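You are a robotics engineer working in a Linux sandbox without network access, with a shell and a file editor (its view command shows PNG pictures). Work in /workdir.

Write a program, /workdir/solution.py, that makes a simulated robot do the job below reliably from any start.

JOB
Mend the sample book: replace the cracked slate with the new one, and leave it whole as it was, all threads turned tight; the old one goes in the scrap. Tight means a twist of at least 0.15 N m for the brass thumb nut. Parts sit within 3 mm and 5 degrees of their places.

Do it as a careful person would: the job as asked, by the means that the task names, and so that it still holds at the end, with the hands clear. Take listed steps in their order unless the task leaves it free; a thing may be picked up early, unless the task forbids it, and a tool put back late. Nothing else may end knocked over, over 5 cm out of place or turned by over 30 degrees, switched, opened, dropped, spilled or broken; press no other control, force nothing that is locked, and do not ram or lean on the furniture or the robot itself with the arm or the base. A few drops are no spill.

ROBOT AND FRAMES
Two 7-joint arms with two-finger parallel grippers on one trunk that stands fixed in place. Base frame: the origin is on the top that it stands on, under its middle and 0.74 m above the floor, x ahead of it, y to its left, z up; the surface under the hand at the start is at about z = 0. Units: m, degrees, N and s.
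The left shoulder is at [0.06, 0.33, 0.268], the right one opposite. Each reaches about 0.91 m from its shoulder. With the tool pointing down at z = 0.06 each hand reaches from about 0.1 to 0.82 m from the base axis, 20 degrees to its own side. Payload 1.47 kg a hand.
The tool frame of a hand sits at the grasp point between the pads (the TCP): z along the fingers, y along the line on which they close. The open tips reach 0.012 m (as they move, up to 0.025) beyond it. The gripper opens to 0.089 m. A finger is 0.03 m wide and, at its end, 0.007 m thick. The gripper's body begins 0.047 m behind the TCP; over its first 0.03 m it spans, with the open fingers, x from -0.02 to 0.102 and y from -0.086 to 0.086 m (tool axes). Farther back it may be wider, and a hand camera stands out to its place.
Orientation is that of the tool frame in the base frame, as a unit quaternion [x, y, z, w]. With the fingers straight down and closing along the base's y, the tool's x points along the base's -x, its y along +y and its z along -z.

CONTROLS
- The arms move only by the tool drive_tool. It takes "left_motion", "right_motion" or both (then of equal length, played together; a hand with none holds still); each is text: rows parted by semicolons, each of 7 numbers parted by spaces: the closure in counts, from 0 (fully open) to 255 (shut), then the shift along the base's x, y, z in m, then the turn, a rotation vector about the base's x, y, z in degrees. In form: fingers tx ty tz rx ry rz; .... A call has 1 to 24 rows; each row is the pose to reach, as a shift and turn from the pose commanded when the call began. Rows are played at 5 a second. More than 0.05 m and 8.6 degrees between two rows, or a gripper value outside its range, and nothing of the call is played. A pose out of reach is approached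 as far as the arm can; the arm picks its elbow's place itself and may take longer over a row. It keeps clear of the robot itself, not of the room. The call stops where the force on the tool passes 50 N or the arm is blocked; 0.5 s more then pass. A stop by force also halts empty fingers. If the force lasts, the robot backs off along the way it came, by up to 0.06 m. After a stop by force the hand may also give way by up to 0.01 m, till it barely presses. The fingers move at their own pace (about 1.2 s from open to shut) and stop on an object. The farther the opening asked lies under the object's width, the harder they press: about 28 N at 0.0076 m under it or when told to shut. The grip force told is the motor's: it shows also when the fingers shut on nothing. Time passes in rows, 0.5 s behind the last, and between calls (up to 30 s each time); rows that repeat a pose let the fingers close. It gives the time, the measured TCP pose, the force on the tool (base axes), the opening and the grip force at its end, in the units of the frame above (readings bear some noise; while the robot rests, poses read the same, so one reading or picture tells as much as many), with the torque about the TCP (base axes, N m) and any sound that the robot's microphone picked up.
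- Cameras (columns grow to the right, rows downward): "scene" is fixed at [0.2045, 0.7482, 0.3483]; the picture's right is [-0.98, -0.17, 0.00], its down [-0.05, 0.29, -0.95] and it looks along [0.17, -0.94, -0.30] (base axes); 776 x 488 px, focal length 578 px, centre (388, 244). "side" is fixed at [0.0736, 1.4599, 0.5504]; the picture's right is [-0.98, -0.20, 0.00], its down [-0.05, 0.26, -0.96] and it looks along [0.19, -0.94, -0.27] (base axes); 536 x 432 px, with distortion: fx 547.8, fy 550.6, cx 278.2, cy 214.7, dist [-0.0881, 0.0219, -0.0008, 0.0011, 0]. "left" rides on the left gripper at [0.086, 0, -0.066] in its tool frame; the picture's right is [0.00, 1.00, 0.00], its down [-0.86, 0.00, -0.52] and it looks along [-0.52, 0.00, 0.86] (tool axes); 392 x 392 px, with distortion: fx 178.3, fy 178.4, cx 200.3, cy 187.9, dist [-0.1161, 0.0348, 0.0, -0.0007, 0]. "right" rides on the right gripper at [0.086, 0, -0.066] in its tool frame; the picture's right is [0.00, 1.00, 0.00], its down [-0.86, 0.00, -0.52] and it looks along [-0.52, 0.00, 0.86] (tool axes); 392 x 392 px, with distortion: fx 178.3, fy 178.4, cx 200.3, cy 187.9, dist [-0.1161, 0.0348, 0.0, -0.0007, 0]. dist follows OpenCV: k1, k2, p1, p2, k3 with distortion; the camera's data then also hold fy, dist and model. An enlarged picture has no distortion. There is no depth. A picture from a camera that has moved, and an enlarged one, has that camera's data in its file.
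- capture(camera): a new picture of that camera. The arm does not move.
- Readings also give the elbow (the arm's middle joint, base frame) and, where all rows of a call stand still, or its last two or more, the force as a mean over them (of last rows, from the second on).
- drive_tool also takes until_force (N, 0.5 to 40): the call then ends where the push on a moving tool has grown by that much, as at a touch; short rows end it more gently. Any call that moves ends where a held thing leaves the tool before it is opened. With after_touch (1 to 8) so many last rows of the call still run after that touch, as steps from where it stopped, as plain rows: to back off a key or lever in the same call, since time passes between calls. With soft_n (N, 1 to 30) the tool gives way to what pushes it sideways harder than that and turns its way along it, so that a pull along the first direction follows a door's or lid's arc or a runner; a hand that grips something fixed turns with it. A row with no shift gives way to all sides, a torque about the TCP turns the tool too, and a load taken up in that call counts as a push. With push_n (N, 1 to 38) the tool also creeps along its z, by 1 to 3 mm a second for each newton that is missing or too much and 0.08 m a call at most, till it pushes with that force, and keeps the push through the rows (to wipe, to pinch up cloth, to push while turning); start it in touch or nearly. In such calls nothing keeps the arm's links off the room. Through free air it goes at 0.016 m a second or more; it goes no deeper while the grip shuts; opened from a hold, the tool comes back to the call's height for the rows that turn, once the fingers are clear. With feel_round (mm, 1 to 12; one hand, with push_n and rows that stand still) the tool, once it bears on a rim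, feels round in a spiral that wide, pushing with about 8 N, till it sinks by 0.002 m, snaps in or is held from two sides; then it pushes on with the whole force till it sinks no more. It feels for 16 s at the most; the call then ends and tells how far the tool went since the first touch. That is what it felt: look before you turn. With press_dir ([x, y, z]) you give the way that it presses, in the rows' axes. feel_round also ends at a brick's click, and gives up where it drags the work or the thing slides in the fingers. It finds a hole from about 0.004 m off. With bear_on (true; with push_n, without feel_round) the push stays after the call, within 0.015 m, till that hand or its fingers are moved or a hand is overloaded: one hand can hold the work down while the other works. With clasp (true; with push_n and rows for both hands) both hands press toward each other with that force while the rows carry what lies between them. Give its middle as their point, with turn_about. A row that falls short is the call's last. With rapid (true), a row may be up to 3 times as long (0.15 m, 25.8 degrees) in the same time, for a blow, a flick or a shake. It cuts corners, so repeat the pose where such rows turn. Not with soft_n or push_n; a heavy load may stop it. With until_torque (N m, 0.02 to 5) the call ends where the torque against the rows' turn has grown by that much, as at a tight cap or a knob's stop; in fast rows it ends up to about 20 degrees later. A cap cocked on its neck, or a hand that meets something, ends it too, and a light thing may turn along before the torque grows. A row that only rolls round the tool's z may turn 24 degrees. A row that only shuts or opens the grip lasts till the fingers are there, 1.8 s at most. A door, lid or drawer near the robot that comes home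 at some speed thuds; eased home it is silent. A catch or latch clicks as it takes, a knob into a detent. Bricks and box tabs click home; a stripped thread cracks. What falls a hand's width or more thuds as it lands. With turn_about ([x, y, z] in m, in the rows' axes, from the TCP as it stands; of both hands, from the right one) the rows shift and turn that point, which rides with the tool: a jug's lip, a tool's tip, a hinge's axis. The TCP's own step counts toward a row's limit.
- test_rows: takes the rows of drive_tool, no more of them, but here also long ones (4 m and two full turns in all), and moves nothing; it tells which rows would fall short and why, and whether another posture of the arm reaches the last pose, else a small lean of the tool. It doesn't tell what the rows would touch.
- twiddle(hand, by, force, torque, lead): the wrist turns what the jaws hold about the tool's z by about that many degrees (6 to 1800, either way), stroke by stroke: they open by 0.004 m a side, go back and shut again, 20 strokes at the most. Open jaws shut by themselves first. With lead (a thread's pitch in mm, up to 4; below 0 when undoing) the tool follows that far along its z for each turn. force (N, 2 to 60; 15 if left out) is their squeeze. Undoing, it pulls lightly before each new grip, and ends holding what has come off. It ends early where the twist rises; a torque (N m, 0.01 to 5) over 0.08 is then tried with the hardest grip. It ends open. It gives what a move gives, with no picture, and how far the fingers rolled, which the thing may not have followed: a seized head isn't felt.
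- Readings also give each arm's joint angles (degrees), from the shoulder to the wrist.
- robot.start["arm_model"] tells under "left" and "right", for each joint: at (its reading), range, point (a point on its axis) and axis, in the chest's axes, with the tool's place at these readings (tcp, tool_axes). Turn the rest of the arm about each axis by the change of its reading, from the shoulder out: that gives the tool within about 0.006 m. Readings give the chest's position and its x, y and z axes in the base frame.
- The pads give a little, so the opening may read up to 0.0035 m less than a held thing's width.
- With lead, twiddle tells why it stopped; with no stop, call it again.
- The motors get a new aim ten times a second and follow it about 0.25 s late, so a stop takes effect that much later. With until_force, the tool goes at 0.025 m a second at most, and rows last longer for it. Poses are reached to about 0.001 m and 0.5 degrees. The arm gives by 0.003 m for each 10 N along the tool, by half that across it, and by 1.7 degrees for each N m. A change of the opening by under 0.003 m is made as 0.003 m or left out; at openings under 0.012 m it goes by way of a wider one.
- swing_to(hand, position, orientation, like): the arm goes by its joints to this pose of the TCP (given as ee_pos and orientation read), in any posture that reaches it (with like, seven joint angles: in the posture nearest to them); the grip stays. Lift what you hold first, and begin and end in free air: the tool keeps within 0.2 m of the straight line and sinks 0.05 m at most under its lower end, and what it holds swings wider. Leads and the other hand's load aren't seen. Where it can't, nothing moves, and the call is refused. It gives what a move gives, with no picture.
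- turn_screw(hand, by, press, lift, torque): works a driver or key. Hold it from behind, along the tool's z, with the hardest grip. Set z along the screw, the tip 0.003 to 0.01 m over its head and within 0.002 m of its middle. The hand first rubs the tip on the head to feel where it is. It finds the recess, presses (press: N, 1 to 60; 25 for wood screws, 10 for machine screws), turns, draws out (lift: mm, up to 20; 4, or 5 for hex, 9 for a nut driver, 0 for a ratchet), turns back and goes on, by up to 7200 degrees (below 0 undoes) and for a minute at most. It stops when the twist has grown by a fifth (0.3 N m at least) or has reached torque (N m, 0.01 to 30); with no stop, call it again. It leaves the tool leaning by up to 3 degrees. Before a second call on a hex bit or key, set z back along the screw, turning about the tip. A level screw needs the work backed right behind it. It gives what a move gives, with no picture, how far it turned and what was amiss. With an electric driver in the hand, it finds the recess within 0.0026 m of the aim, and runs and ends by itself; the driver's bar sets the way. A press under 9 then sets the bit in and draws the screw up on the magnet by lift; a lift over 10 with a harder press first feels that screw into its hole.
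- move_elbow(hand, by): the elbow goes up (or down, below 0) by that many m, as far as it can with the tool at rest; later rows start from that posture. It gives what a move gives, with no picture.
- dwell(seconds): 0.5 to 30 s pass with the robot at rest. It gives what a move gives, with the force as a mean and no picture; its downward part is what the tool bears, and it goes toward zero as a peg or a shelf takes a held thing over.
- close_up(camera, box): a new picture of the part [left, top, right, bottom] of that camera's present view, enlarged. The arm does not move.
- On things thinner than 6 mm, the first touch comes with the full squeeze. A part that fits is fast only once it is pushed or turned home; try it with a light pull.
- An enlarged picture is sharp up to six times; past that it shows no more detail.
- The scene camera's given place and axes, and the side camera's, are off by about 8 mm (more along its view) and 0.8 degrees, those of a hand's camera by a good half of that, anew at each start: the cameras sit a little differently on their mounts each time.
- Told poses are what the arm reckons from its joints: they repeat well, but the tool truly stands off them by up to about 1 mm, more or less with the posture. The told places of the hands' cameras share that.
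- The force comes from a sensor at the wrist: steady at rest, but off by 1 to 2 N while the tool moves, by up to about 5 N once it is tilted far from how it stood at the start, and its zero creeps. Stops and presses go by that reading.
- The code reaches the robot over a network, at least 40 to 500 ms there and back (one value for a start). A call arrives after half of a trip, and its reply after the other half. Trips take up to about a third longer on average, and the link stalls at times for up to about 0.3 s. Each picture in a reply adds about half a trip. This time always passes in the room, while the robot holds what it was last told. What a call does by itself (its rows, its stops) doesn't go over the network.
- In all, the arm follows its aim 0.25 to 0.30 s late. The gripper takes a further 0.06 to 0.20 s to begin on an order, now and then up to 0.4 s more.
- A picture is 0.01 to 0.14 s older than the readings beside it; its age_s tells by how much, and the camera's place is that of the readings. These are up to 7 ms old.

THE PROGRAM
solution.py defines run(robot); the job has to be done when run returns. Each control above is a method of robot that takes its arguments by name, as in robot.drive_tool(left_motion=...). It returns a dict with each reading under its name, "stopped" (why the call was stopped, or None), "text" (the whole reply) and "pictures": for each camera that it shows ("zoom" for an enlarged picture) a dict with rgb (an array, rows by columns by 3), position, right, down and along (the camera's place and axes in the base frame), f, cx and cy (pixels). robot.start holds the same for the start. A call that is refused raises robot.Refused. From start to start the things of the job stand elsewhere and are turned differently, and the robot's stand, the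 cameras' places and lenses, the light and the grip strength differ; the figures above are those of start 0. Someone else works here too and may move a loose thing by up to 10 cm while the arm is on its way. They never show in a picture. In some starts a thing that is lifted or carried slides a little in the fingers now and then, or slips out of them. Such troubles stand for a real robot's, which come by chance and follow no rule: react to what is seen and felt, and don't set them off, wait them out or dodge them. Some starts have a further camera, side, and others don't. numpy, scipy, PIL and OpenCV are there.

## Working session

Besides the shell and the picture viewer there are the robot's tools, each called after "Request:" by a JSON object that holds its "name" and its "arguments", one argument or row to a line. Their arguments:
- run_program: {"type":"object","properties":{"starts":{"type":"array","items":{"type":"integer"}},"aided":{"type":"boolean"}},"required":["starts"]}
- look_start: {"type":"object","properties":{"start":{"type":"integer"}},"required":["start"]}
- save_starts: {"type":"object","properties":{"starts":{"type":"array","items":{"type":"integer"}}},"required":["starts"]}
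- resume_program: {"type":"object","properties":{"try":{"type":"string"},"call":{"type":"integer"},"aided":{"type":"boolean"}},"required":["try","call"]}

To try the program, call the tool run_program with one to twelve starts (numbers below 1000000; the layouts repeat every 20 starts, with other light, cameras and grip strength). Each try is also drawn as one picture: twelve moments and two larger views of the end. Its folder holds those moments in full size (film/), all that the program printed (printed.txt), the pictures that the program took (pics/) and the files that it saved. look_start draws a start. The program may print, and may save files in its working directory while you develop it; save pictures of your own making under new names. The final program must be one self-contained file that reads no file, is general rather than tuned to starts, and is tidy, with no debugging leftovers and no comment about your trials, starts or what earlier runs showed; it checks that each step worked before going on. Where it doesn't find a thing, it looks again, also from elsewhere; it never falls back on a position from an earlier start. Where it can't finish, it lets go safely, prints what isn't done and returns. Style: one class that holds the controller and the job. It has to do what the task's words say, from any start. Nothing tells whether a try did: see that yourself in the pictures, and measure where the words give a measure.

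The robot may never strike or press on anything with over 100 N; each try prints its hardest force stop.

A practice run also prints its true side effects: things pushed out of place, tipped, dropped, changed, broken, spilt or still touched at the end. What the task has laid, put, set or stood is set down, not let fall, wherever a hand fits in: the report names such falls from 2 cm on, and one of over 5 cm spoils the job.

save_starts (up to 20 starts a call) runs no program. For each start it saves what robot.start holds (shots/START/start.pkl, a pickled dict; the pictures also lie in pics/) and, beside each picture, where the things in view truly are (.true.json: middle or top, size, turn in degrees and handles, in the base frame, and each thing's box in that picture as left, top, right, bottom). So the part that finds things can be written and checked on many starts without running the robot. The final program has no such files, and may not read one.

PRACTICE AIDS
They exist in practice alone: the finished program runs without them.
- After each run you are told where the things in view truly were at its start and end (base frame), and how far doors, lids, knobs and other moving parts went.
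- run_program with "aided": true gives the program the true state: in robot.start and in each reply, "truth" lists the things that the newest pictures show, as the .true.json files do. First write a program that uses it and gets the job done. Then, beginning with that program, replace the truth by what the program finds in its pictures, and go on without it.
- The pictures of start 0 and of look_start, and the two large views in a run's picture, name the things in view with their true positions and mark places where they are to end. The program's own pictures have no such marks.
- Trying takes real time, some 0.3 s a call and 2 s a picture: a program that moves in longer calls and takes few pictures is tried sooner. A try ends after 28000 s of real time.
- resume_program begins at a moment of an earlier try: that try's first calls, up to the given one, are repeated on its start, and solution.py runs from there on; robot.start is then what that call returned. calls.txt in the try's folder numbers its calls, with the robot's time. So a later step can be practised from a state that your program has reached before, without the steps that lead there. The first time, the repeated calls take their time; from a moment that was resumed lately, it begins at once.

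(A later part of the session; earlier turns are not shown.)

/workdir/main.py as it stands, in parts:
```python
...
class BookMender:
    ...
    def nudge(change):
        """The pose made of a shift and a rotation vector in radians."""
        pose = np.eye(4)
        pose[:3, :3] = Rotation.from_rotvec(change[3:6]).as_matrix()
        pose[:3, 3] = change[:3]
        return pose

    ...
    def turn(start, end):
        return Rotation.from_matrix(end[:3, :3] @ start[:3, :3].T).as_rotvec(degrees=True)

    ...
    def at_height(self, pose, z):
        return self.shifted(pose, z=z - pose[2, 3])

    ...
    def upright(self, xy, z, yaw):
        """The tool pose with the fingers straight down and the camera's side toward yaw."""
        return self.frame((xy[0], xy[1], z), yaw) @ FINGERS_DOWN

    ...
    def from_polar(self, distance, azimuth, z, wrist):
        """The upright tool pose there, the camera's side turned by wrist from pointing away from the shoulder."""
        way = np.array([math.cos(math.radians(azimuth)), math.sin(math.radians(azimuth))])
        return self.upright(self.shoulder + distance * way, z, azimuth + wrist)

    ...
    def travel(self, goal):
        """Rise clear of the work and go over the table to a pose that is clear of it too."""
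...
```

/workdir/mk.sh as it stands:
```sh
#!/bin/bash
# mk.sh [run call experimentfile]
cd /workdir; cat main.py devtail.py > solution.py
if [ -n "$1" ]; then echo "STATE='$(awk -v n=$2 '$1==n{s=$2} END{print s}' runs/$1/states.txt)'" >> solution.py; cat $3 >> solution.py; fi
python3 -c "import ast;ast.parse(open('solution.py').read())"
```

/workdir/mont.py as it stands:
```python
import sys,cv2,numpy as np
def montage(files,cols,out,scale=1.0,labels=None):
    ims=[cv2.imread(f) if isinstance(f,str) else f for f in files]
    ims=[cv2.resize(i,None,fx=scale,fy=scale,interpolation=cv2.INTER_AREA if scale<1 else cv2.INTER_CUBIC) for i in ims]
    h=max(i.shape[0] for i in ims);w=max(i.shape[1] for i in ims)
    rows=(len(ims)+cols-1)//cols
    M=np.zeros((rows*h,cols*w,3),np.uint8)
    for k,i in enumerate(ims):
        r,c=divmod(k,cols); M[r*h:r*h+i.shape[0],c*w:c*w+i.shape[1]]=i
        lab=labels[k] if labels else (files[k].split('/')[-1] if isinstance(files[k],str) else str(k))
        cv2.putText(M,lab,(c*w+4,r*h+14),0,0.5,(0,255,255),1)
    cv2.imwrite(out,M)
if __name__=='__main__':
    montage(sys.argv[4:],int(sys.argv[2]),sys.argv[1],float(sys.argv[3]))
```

View /workdir/v/a.png

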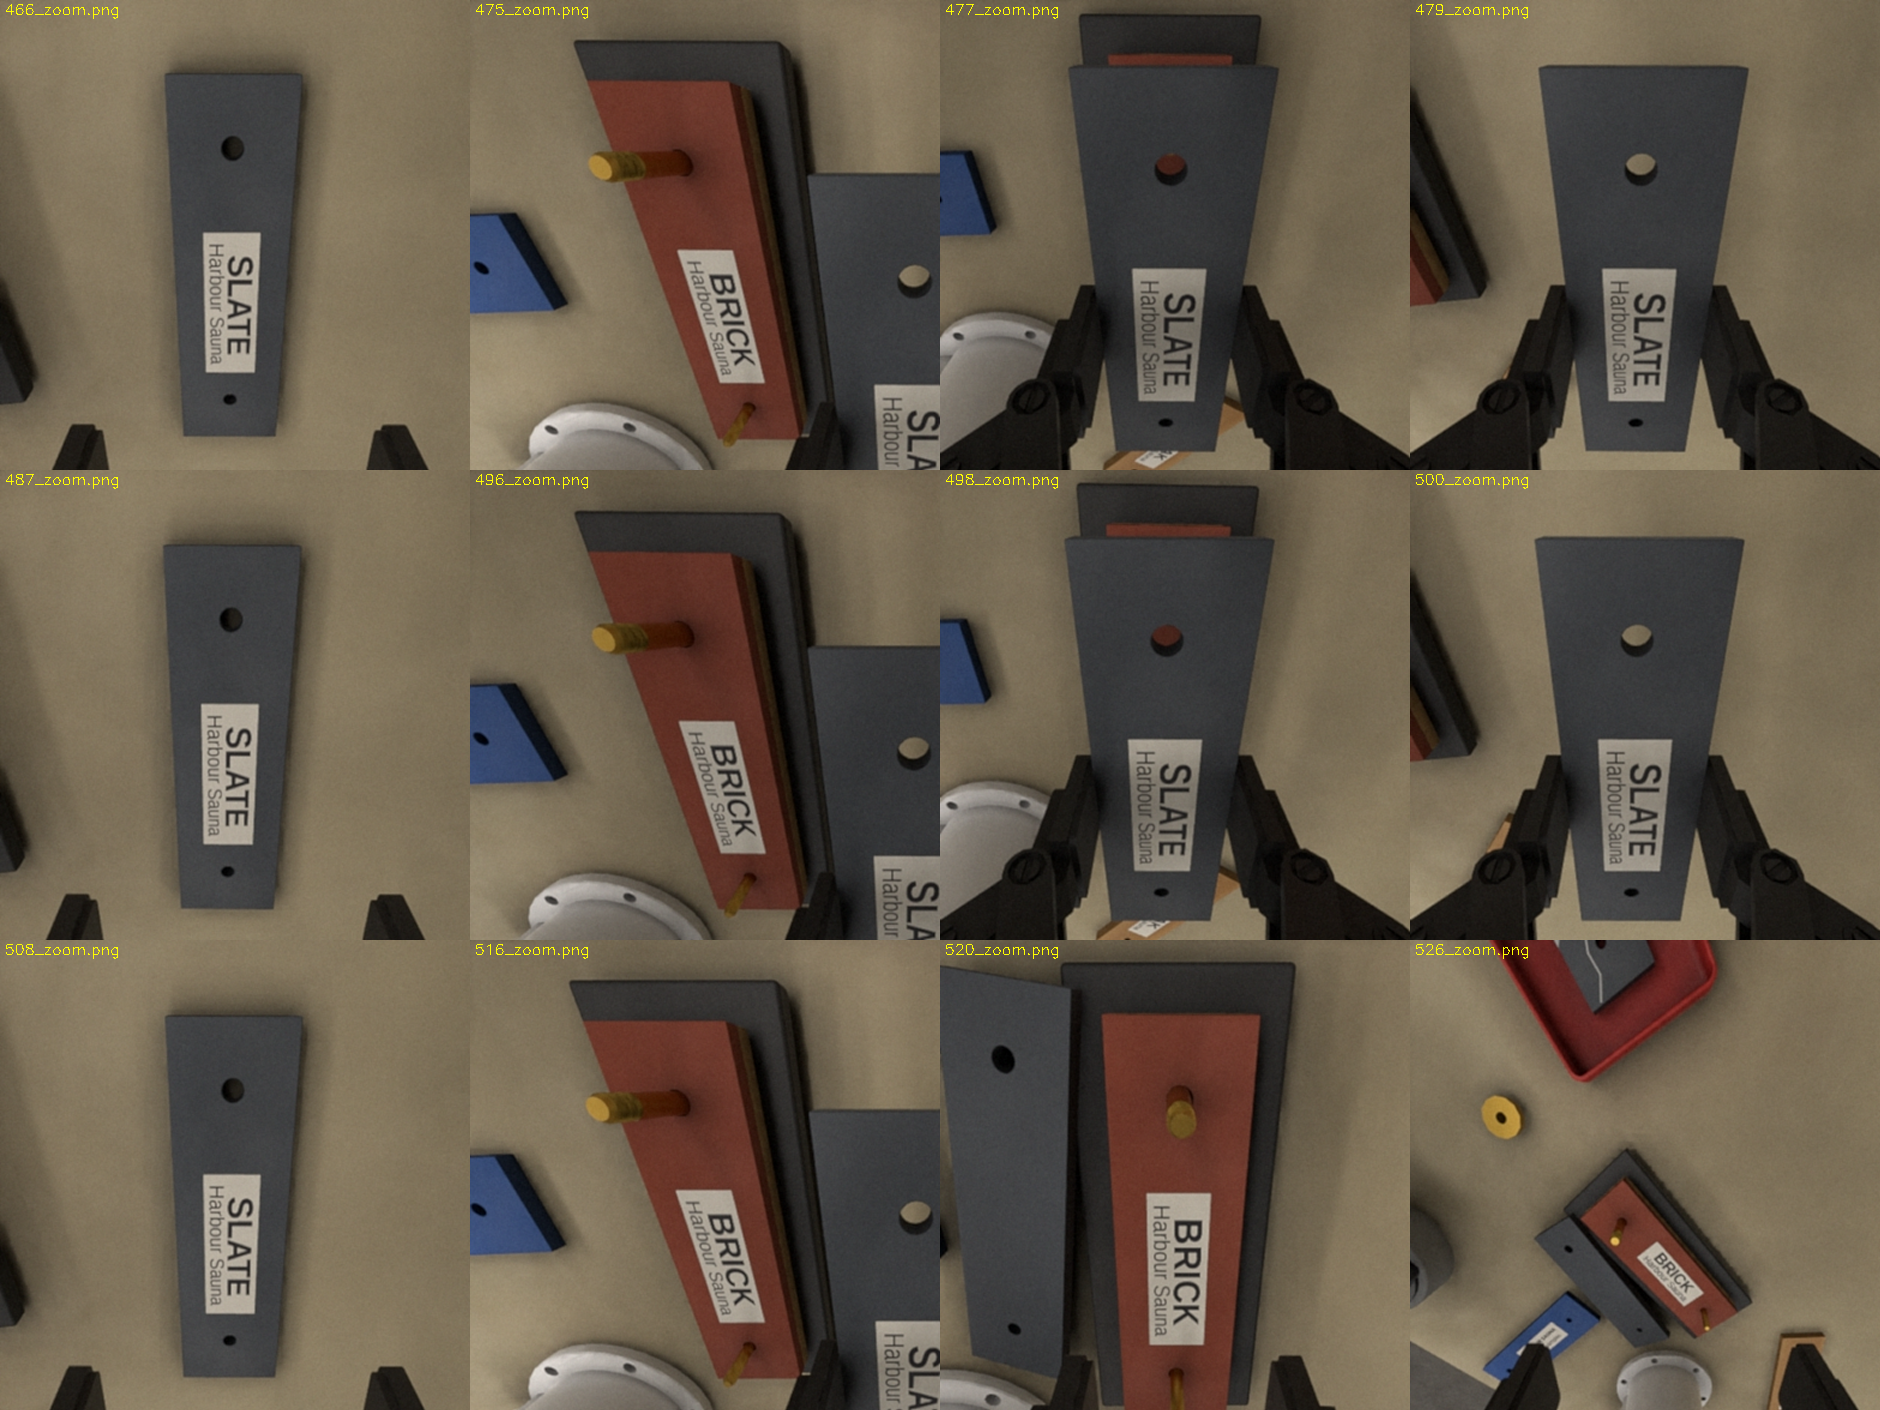

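```bash
cd /workdir && r=022_start4;  n=$(grep -n 'left the tool' runs/$r/log.txt | tail -1 | cut -d: -f1); sed -n "$((n-2)),\$p" runs/$r/log.txt | grep -B3 -A8 -m2 'NOTE new' | sed -E 's/ q \[[^]]*\]//; s/, /,/g' | cut -c1-190; python3 mont.py v/a.png 4 1.2 runs/$r/pics/{551_right,553_zoom,561_zoom,563_zoom,564_zoom,573_zoom,576_zoom,578_zoom}.png; grep -h 'left the tool' -B1 runs/022_*/log.txt | grep -v '^--' | cut -c1-100
```

```text
   fit 297 new slate (330.0 37.4 44.8 y73.98 t8.61,-10.99) guess (326.9 35.9 36.8 y72.21 t15.07,5.91) truth [0.124,-0.174,0.014] -101.0 166
508 PIC examine<search
   fit 298 new slate (330.2 37.3 45.1 y73.91 t8.65,-11.47) guess (330.0 37.4 44.8 y73.98 t8.61,-10.99) truth [0.124,-0.174,0.014] -101.0 166
   NOTE new slate (330.2 37.3 45.1 y73.91 t8.65,-11.47) moved 265.1
   GRIP new slate (0,'(0.0 -0.0 14.5 y0.00 t-0.00,0.00)',0.066)
509 939s travel<lower_open_hand (326.3 35.8 139.5 y74.15 t8.57,11.34) F [0.0,0.0,0.1] M [0.03,0.0,0.01] w88.8 
510 941s set_opening<lower_open_hand (326.3 35.9 139.4 y74.16 t8.66,11.40) F [0.0,0.1,-0.0] M [0.02,0.0,0.0] w66.0 
511 942s lower_open_hand<pick (320.5 34.3 82.6 y74.16 t8.66,11.40) F [-0.1,-0.1,-0.2] M [0.04,-0.02,0.01] w66.0 
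512 944s lower_open_hand<pick (326.4 35.8 58.3 y74.16 t8.66,11.40) F [0.1,0.0,-0.3] M [0.04,-0.01,0.02] w66.0 
513 946s set_opening<close_on (326.5 35.8 58.4 y74.16 t8.66,11.40) F [-0.0,-0.0,-0.2] M [0.03,-0.04,0.01] w0.0 
   RECOVER None
514 948s set_opening<recover (326.5 35.8 58.4 y74.16 t8.66,11.40) F [-0.0,-0.1,-0.2] M [0.03,-0.02,0.02] w43.2 
--
   fit 315 new slate (333.1 40.3 47.9 y74.00 t7.92,-11.39) guess (330.2 37.3 45.1 y73.91 t8.65,-11.47) truth [0.124,-0.174,0.014] -101.0 166
523 PIC examine<search
   fit 316 new slate (333.5 40.0 48.6 y74.11 t7.47,-12.05) guess (333.1 40.3 47.9 y74.00 t7.92,-11.39) truth [0.124,-0.174,0.014] -101.0 166
   NOTE new slate (333.5 40.0 48.6 y74.11 t7.47,-12.05) moved 4.3
   GRIP new slate (0,'(0.0 0.0 14.5 y-0.00 t-0.00,0.00)',0.066)
524 966s travel<lower_open_hand (330.1 38.6 139.0 y74.34 t7.64,11.81) F [-0.3,-0.1,0.2] M [0.04,-0.04,0.02] w88.8 
525 967s set_opening<lower_open_hand (330.0 38.6 139.1 y74.34 t7.64,11.81) F [-0.2,-0.0,0.1] M [0.04,-0.03,0.02] w66.7 
526 969s lower_open_hand<pick (323.5 37.3 86.1 y74.34 t7.64,11.81) F [0.1,-0.1,-0.3] M [0.05,0.01,0.03] w66.7 
527 971s lower_open_hand<pick (330.3 38.8 62.1 y74.18 t7.59,11.89) F [-0.3,-0.1,0.0] M [0.04,-0.04,0.01] w66.7 
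528 973s set_opening<close_on (330.2 38.7 62.3 y74.34 t7.64,11.81) F [-0.2,-0.1,0.0] M [0.05,-0.04,0.01] w0.0 
   RECOVER None
529 975s set_opening<recover (330.2 38.7 62.2 y74.34 t7.64,11.81) F [-0.2,-0.1,0.0] M [0.06,-0.03,0.01] w43.2 
258 453s rise<lift (130.5 99.7 114.7 y39.77 t0.43,0.16) F [-0.4, 0.2, -0.6] M [-0.09, -0.11, 0.0] w4
259 454s travel<locate_past_load (133.9 95.6 114.6 y39.26 t0.36,0.01) F [-0.6, -0.3, -0.1] M [0.05, 
   SPOT cover (310.0 -340.0 10.0 y-80.02 t-0.00,0.00)
121 223s travel<carry_over (278.6 -225.7 114.6 y102.18 t0.09,-0.07) F [0.2, 0.2, -0.2] M [-0.06, 0.0
296 618s pick<step (244.3 -92.7 61.0 y98.44 t0.01,-0.16) F [0.2, 0.3, -2.5] M [-0.05, -0.06, 0.03] w
297 620s lift<pick (244.6 -92.1 93.2 y98.44 t0.16,0.01) F [0.0, 0.3, -0.1] M [-0.07, 0.0, 0.0] w22.6
331 672s rise<lift (421.8 -188.0 115.0 y-28.49 t-0.44,0.11) F [-0.1, 0.4, -2.4] M [-0.09, -0.03, 0.0
332 676s travel<locate_past_load (337.4 -103.8 114.8 y98.44 t-0.19,0.31) F [-0.2, 0.4, -0.1] M [-0.0
   SPOT thumb nut (180.0 10.0 14.0 y120.00 t0.00,0.00)
104 203s travel<carry_over (180.2 10.4 116.7 y120.25 t-0.23,0.53) F [0.0, -0.2, 0.1] M [0.04, 0.01, 
201 396s lift<pick (345.6 -286.7 36.8 y70.05 t0.16,-0.03) F [0.0, -0.1, -2.5] M [0.02, 0.0, -0.01] w
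202 398s rise<lift (345.5 -287.2 113.9 y70.05 t0.32,-0.06) F [0.0, -0.2, -0.3] M [0.02, 0.01, -0.02]
251 477s lift<pick (339.2 -251.5 36.3 y80.02 t0.01,0.16) F [-0.3, 0.0, -2.1] M [0.01, -0.04, 0.0] w4
252 478s rise<lift (338.9 -251.0 113.6 y80.02 t0.01,0.16) F [-0.3, 0.0, -0.1] M [0.0, -0.04, -0.01] 
   NOTE sample (192.2 -189.0 36.0 y-92.52 t-0.00,0.00) moved 0.1
464 826s travel<line_up (192.6 -190.0 115.5 y87.08 t0.25,0.24) F [0.0, -0.1, -0.3] M [0.0, -0.02, -0
```

View /workdir/v/a.png

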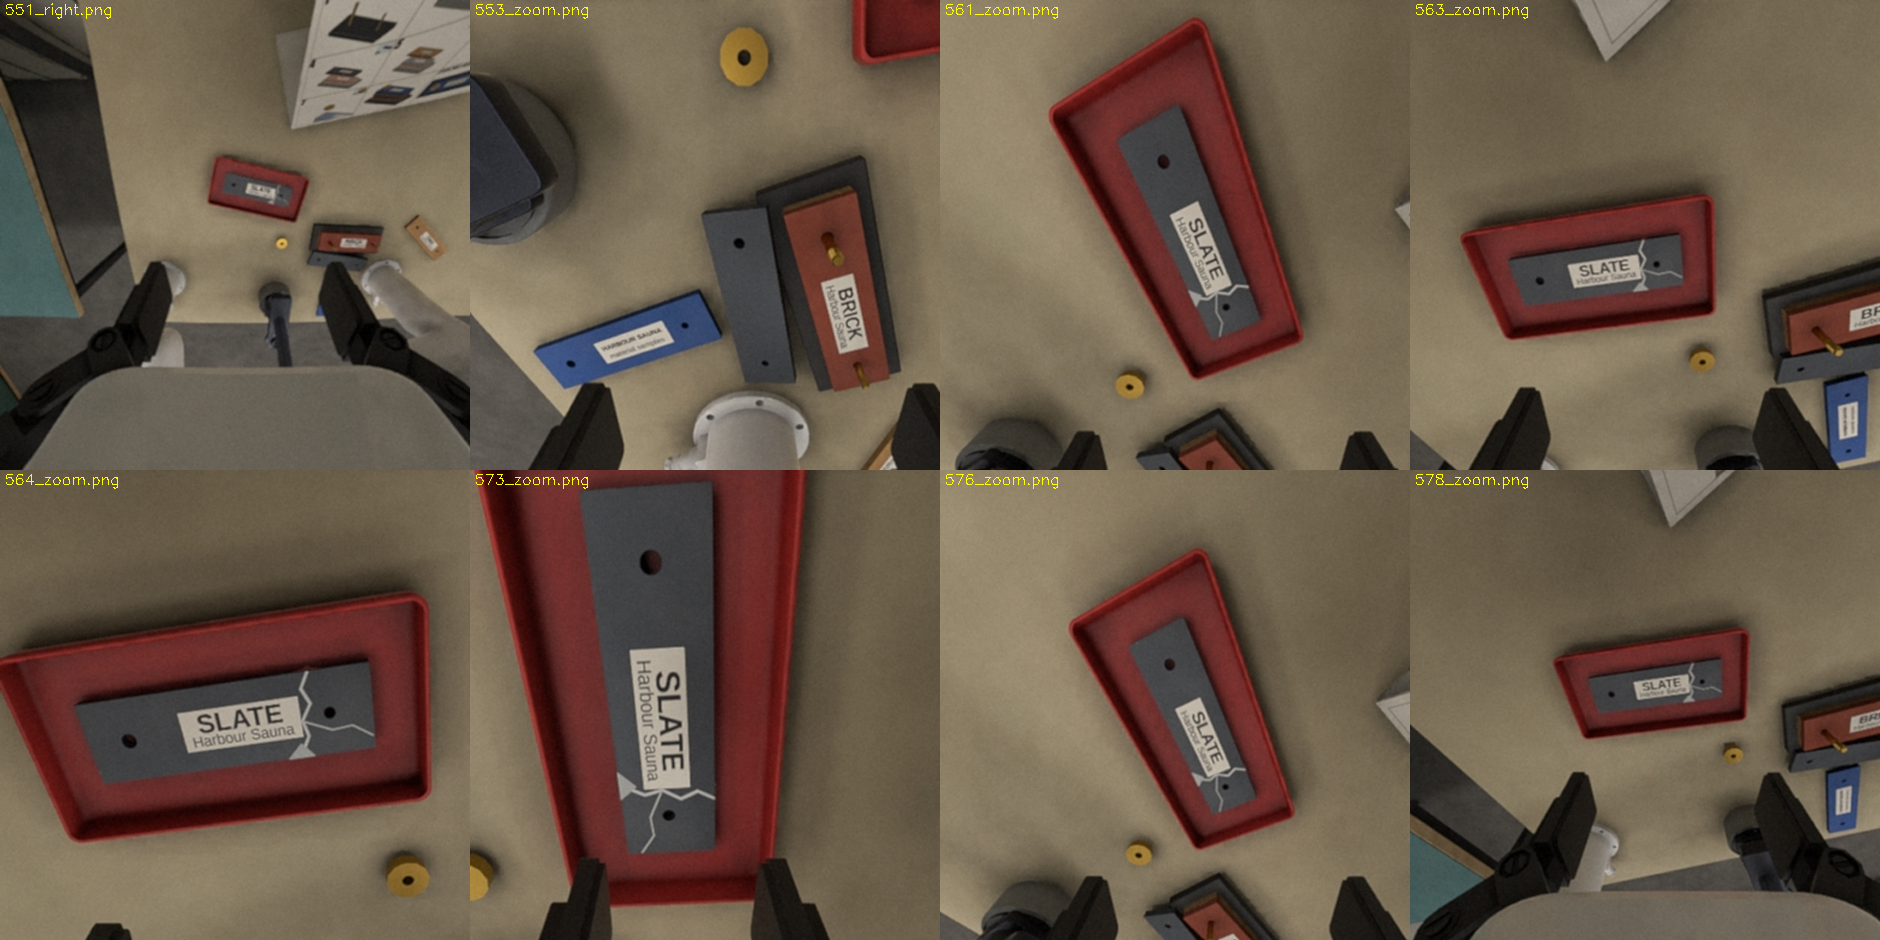

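```bash
cd /workdir && awk '{print $1}' runs/022_start9/states.txt | head -14 | tr '\n' ' '; cat > x1.py <<'EOF'
def rows(d,poses): return ';'.join('0 %.5f %.5f %.5f %.3f %.3f %.3f'%(*(p[:3,3]-d.aim[:3,3]),*d.turn(d.aim,p)) for p in poses)
def test(d,poses):
    r=d.robot.test_rows(right_motion=rows(d,poses)); return r['text'].replace('\n',' | ')[:330]
def experiment(d):
    d.travel(d.upright((0.3,0.1),0.14,90))
    print(test(d,[d.aim]))
    L=np.array([0.06,0.33])
    for z in (0.03,0.115):
      for az in (-80,-45,-10):
        for yaw in (30,75,110,140,180):
            u=np.array([math.cos(math.radians(az)),math.sin(math.radians(az))])
            ps=[d.upright(L+u*r,z,yaw) for r in np.arange(0.30,0.10,-0.01)]
            t=test(d,ps); print(z,az,yaw,t[:130],file=d.f)
    for az in (-30,30):
      for r in (0.40,0.46,0.52,0.58):
        for wrist in (0,50,90):
            p=d.from_polar(r,az,0.165,wrist); d.travel(d.at_height(p,0.3)) if r<0.41 and wrist==0 else None
            ps=[d.at_height(p,0.3)]+[d.at_height(p,0.165)@d.nudge(np.radians([0,0,0,0,a,0])) for a in range(0,111,10)]
            print('pitch',az,r,wrist,test(d,ps)[:200],file=d.f)
EOF
./mk.sh 022_start9 6 x1.py; sed -n 1,14p runs/022_start9/log.txt | cut -c1-120
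```

```text
3 4 5 6 8 10 12 14 16 18 20 103 111 113 1 3s make_ready<attempt (405.7 -280.8 380.8 y-179.77 t0.11,-0.11) F [-0.1, 0.1, -0.3] M [-0.02, -0.01, 0.0] w88.8 q [87,
2 7s swing<make_ready (405.7 -280.9 380.4 y-179.77 t0.11,-0.11) F [-0.3, 0.1, -0.2] M [-0.01, -0.04, -0.01] w88.8 q [87,
3 11s swing<make_ready (359.8 -169.9 439.8 y-0.23 t10.16,-0.02) F [-0.2, -0.1, 0.1] M [0.01, -0.03, 0.01] w88.8 q [37, -
4 PIC survey<attempt
5 PIC survey<attempt
   fit 1 cover (169.8 -87.5 67.7 y-103.43 t0.22,-0.24) guess (171.0 -89.0 66.0 y-104.00 t0.00,0.00) truth [0.171, -0.083
6 PIC survey<attempt
   fit 2 new slate (359.7 -39.5 10.3 y179.12 t0.55,-0.34) guess (360.0 -41.0 10.0 y180.00 t0.00,0.00) truth [0.361, -0.0
7 PIC survey<attempt
   fit 3 scrap tray (219.3 201.2 21.9 y105.34 t0.00,0.00) guess (225.0 190.0 26.0 y104.00 t0.00,0.00) truth [0.222, 0.20
8 21s travel<survey (360.0 99.9 439.7 y0.24 t9.82,0.13) F [0.0, 0.0, 0.1] M [0.0, 0.0, 0.0] w88.8 q [45, 10, 16, 72, -11
9 PIC survey<attempt
10 27s travel<survey (359.6 -450.2 440.1 y0.34 t9.82,-0.08) F [-0.1, 0.2, 0.2] M [-0.03, -0.01, 0.0] w88.8 q [25, -41, -
11 PIC survey<attempt
```

Request:
{"name": "resume_program", "arguments": {
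  "try": "022_start9",
  "call": 6
}}

```text
start 9: the program ran to its end; ended at 50 s after 59 calls; force stops 0; side effects: none; picture: runs/023_start9/film.png
truly, at the start (base frame, m): sample book back middle [0.171, -0.083, 0.039], turned -103.0 degrees; cork sample middle [0.171, -0.083, 0.021], turned -103.0 degrees; brick sample middle [0.171, -0.083, 0.031], turned -103.0 degrees; new slate middle [0.361, -0.035, 0.005], turned 179.0 degrees; oak sample middle [0.171, -0.083, 0.051], turned -103.0 degrees; sample book cover middle [0.171, -0.083, 0.061], turned -103.0 degrees; brass thumb nut middle [0.184, -0.024, 0.073], turned -103.0 degrees; cracked slate middle [0.171, -0.083, 0.041], turned -103.0 degrees; scrap top [0.222, 0.202, 0.004], turned -75.0 degrees; sample book leaflet middle [0.599, -0.127, 0.133], turned -88.0 degrees; scrap tray middle [0.222, 0.202, 0.013], turned -75.0 degrees
truly, at the end (base frame, m): sample book back middle [0.171, -0.083, 0.039], turned -103.0 degrees; cork sample middle [0.171, -0.083, 0.021], turned -103.0 degrees; brick sample middle [0.171, -0.083, 0.031], turned -103.0 degrees; new slate middle [0.361, -0.035, 0.005], turned 179.0 degrees; oak sample middle [0.171, -0.083, 0.051], turned -103.0 degrees; sample book cover middle [0.171, -0.083, 0.061], turned -103.0 degrees; brass thumb nut middle [0.184, -0.024, 0.073], turned -103.0 degrees; cracked slate middle [0.171, -0.083, 0.041], turned -103.0 degrees; scrap top [0.222, 0.202, 0.004], turned -75.0 degrees; sample book leaflet middle [0.599, -0.127, 0.133], turned -88.0 degrees
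every row is in reach
calls 10 time 46.3
```

```bash
cd /workdir && cut -c1-210 runs/023_start9/log.txt | sed 's/right hand out of reach, approached as far as the arm can: //'
```

```text
7 22s travel<experiment (299.9 99.7 139.8 y90.00 t0.00,-0.16) F [0.0, -0.2, -0.1] M [0.03, 0.01, 0.0] w88.8 q [58, 10, 3, 120, -1, 50, -29] 
0.03 -80 30 right hand would fall short: row 14, 15, 16, 17, 18, 19, 20 (row 14: the arm would meet the other arm; short by 0.006 m and 0.0 de
0.03 -80 75 right hand would fall short: row 14, 15, 16, 17, 18, 19, 20 (row 14: the arm would meet the other arm; short by 0.006 m and 0.0 de
0.03 -80 110 right hand would fall short: row 14, 15, 16, 17, 18, 19, 20 (row 14: the arm would meet the other arm; short by 0.006 m and 0.0 de
0.03 -80 140 right hand would fall short: row 14, 15, 16, 17, 18, 19, 20 (row 14: the arm would meet the other arm; short by 0.006 m and 0.0 de
0.03 -80 180 right hand would fall short: row 14, 15, 16, 17, 18, 19, 20 (row 14: the arm would meet the other arm; short by 0.006 m and 0.0 de
0.03 -45 30 right hand would fall short: row 16, 17, 18, 19, 20 (row 16: the arm would meet the robot's body; short by 0.01 m and 0.0 degrees;
0.03 -45 75 right hand would fall short: row 17, 18, 19, 20 (row 17: the arm would meet the other arm; short by 0.006 m and 0.0 degrees; no cl
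0.03 -45 110 right hand would fall short: row 15, 16, 17, 18, 19, 20 (row 15: the arm would meet the robot's body; short by 0.005 m and 0.0 deg
0.03 -45 140 right hand would fall short: row 14, 15, 16, 17, 18, 19, 20 (row 14: the arm would meet the robot's body; short by 0.006 m and 0.0
0.03 -45 180 right hand would fall short: row 17, 18, 19, 20 (row 17: the arm would meet the other arm; short by 0.005 m and 0.0 degrees; no cl
0.03 -10 30 right hand would fall short: row 19, 20 (row 19: the arm would meet the robot's body; short by 0.01 m and 0.0 degrees; no clear po
0.03 -10 75 right hand would fall short: row 15, 16, 17, 18, 19, 20 (row 15: the arm would meet the robot's body; short by 0.005 m and 0.0 deg
0.03 -10 110 right hand would fall short: row 17, 18, 19, 20 (row 17: the arm would meet the robot's body; short by 0.005 m and 0.0 degrees; no
0.03 -10 140 right hand would fall short: row 16, 17, 18, 19, 20 (row 16: the arm would meet the robot's body; short by 0.009 m and 0.0 degrees
0.03 -10 180 right hand would fall short: row 14, 15, 16, 17, 18, 19, 20 (row 14: the arm would meet the robot's body; short by 0.01 m and 0.0 
0.115 -80 30 right hand would fall short: row 13, 14, 15, 16, 17, 18, 19, 20 (row 13: the arm would meet the other arm; short by 0.012 m and 0.
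0.115 -80 75 right hand would fall short: row 14, 15, 16, 17, 18, 19, 20 (row 14: the arm would meet the other arm; short by 0.009 m and 0.0 de
0.115 -80 110 right hand would fall short: row 13, 14, 15, 16, 17, 18, 19, 20 (row 13: the arm would meet the other arm; short by 0.012 m and 0.
0.115 -80 140 right hand would fall short: row 14, 15, 16, 17, 18, 19, 20 (row 14: the arm would meet the other arm; short by 0.01 m and 0.0 deg
0.115 -80 180 right hand would fall short: row 13, 14, 15, 16, 17, 18, 19, 20 (row 13: the arm would meet the other arm; short by 0.005 m and 0.
0.115 -45 30 right hand would fall short: row 17, 18, 19, 20 (row 17: the arm would meet the other arm; short by 0.008 m and 0.0 degrees; no cl
0.115 -45 75 right hand would fall short: row 16, 17, 18, 19, 20 (row 16: the arm would meet the other arm; short by 0.012 m and 0.0 degrees; n
0.115 -45 110 right hand would fall short: row 16, 17, 18, 19, 20 (row 16: the arm would meet the other arm; short by 0.011 m and 0.0 degrees; n
0.115 -45 140 right hand would fall short: row 15, 16, 17, 18, 19, 20 (row 15: the arm would meet the other arm; short by 0.012 m and 0.0 degree
0.115 -45 180 right hand would fall short: row 16, 17, 18, 19, 20 (row 16: the arm would meet the other arm; short by 0.009 m and 0.0 degrees; n
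0.115 -10 30 right hand would fall short: row 20 (row 20: the arm would meet the other arm; short by 0.008 m and 0.0 degrees; no clear posture 
0.115 -10 75 right hand would fall short: row 16, 17, 18, 19, 20 (row 16: the arm would meet the other arm; short by 0.004 m and 0.0 degrees; n
0.115 -10 110 right hand would fall short: row 19, 20 (row 19: the arm would meet the other arm; short by 0.011 m and 0.0 degrees; no clear post
0.115 -10 140 right hand would fall short: row 17, 18, 19, 20 (row 17: the arm would meet the other arm; short by 0.012 m and 0.0 degrees; no cl
0.115 -10 180 right hand would fall short: row 14, 15, 16, 17, 18, 19, 20 (row 14: the arm would meet the other arm; short by 0.005 m and 0.0 de
8 37s travel<experiment (406.3 -530.8 300.4 y-29.80 t-0.28,-0.16) F [0.0, -0.1, -0.2] M [0.01, 0.01, 0.0] w88.8 q [7, -18, -32, 120, -10, 76, 8] 
9 38s travel<experiment (406.6 -530.6 300.5 y-29.66 t-0.28,-0.16) F [0.1, 0.2, -0.0] M [0.0, 0.02, -0.01] w88.8 q [7, -18, -32, 120, -10, 76, 8] 
pitch -30 0.4 0 right hand would fall short: row 10, 11, 12, 13 (row 10: joint 6 at its end (1 is at the shoulder); short by 0.001 m and 4.0 degrees; another posture of the arm reaches the last pose)
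pitch -30 0.4 50 every row is in reach
pitch -30 0.4 90 every row is in reach
pitch -30 0.46 0 every row is in reach
pitch -30 0.46 50 every row is in reach
pitch -30 0.46 90 every row is in reach
pitch -30 0.52 0 every row is in reach
pitch -30 0.52 50 every row is in reach
pitch -30 0.52 90 every row is in reach
pitch -30 0.58 0 every row is in reach
pitch -30 0.58 50 every row is in reach
pitch -30 0.58 90 every row is in reach
10 46s travel<experiment (406.6 -129.6 299.9 y30.38 t-0.39,0.13) F [-0.1, 0.1, 0.0] M [-0.01, -0.03, 0.0] w88.8 q [34, -15, -4, 120, -1, 75, 1] 
pitch 30 0.4 0 right hand would fall short: row 10, 11, 12, 13 (row 10: joint 6 at its end (1 is at the shoulder); short by 0.001 m and 4.0 degrees; another posture of the arm reaches the last pose)
pitch 30 0.4 50 every row is in reach
pitch 30 0.4 90 every row is in reach
pitch 30 0.46 0 every row is in reach
pitch 30 0.46 50 every row is in reach
pitch 30 0.46 90 every row is in reach
pitch 30 0.52 0 every row is in reach
pitch 30 0.52 50 every row is in reach
pitch 30 0.52 90 every row is in reach
pitch 30 0.58 0 every row is in reach
pitch 30 0.58 50 every row is in reach
pitch 30 0.58 90 every row is in reach
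```

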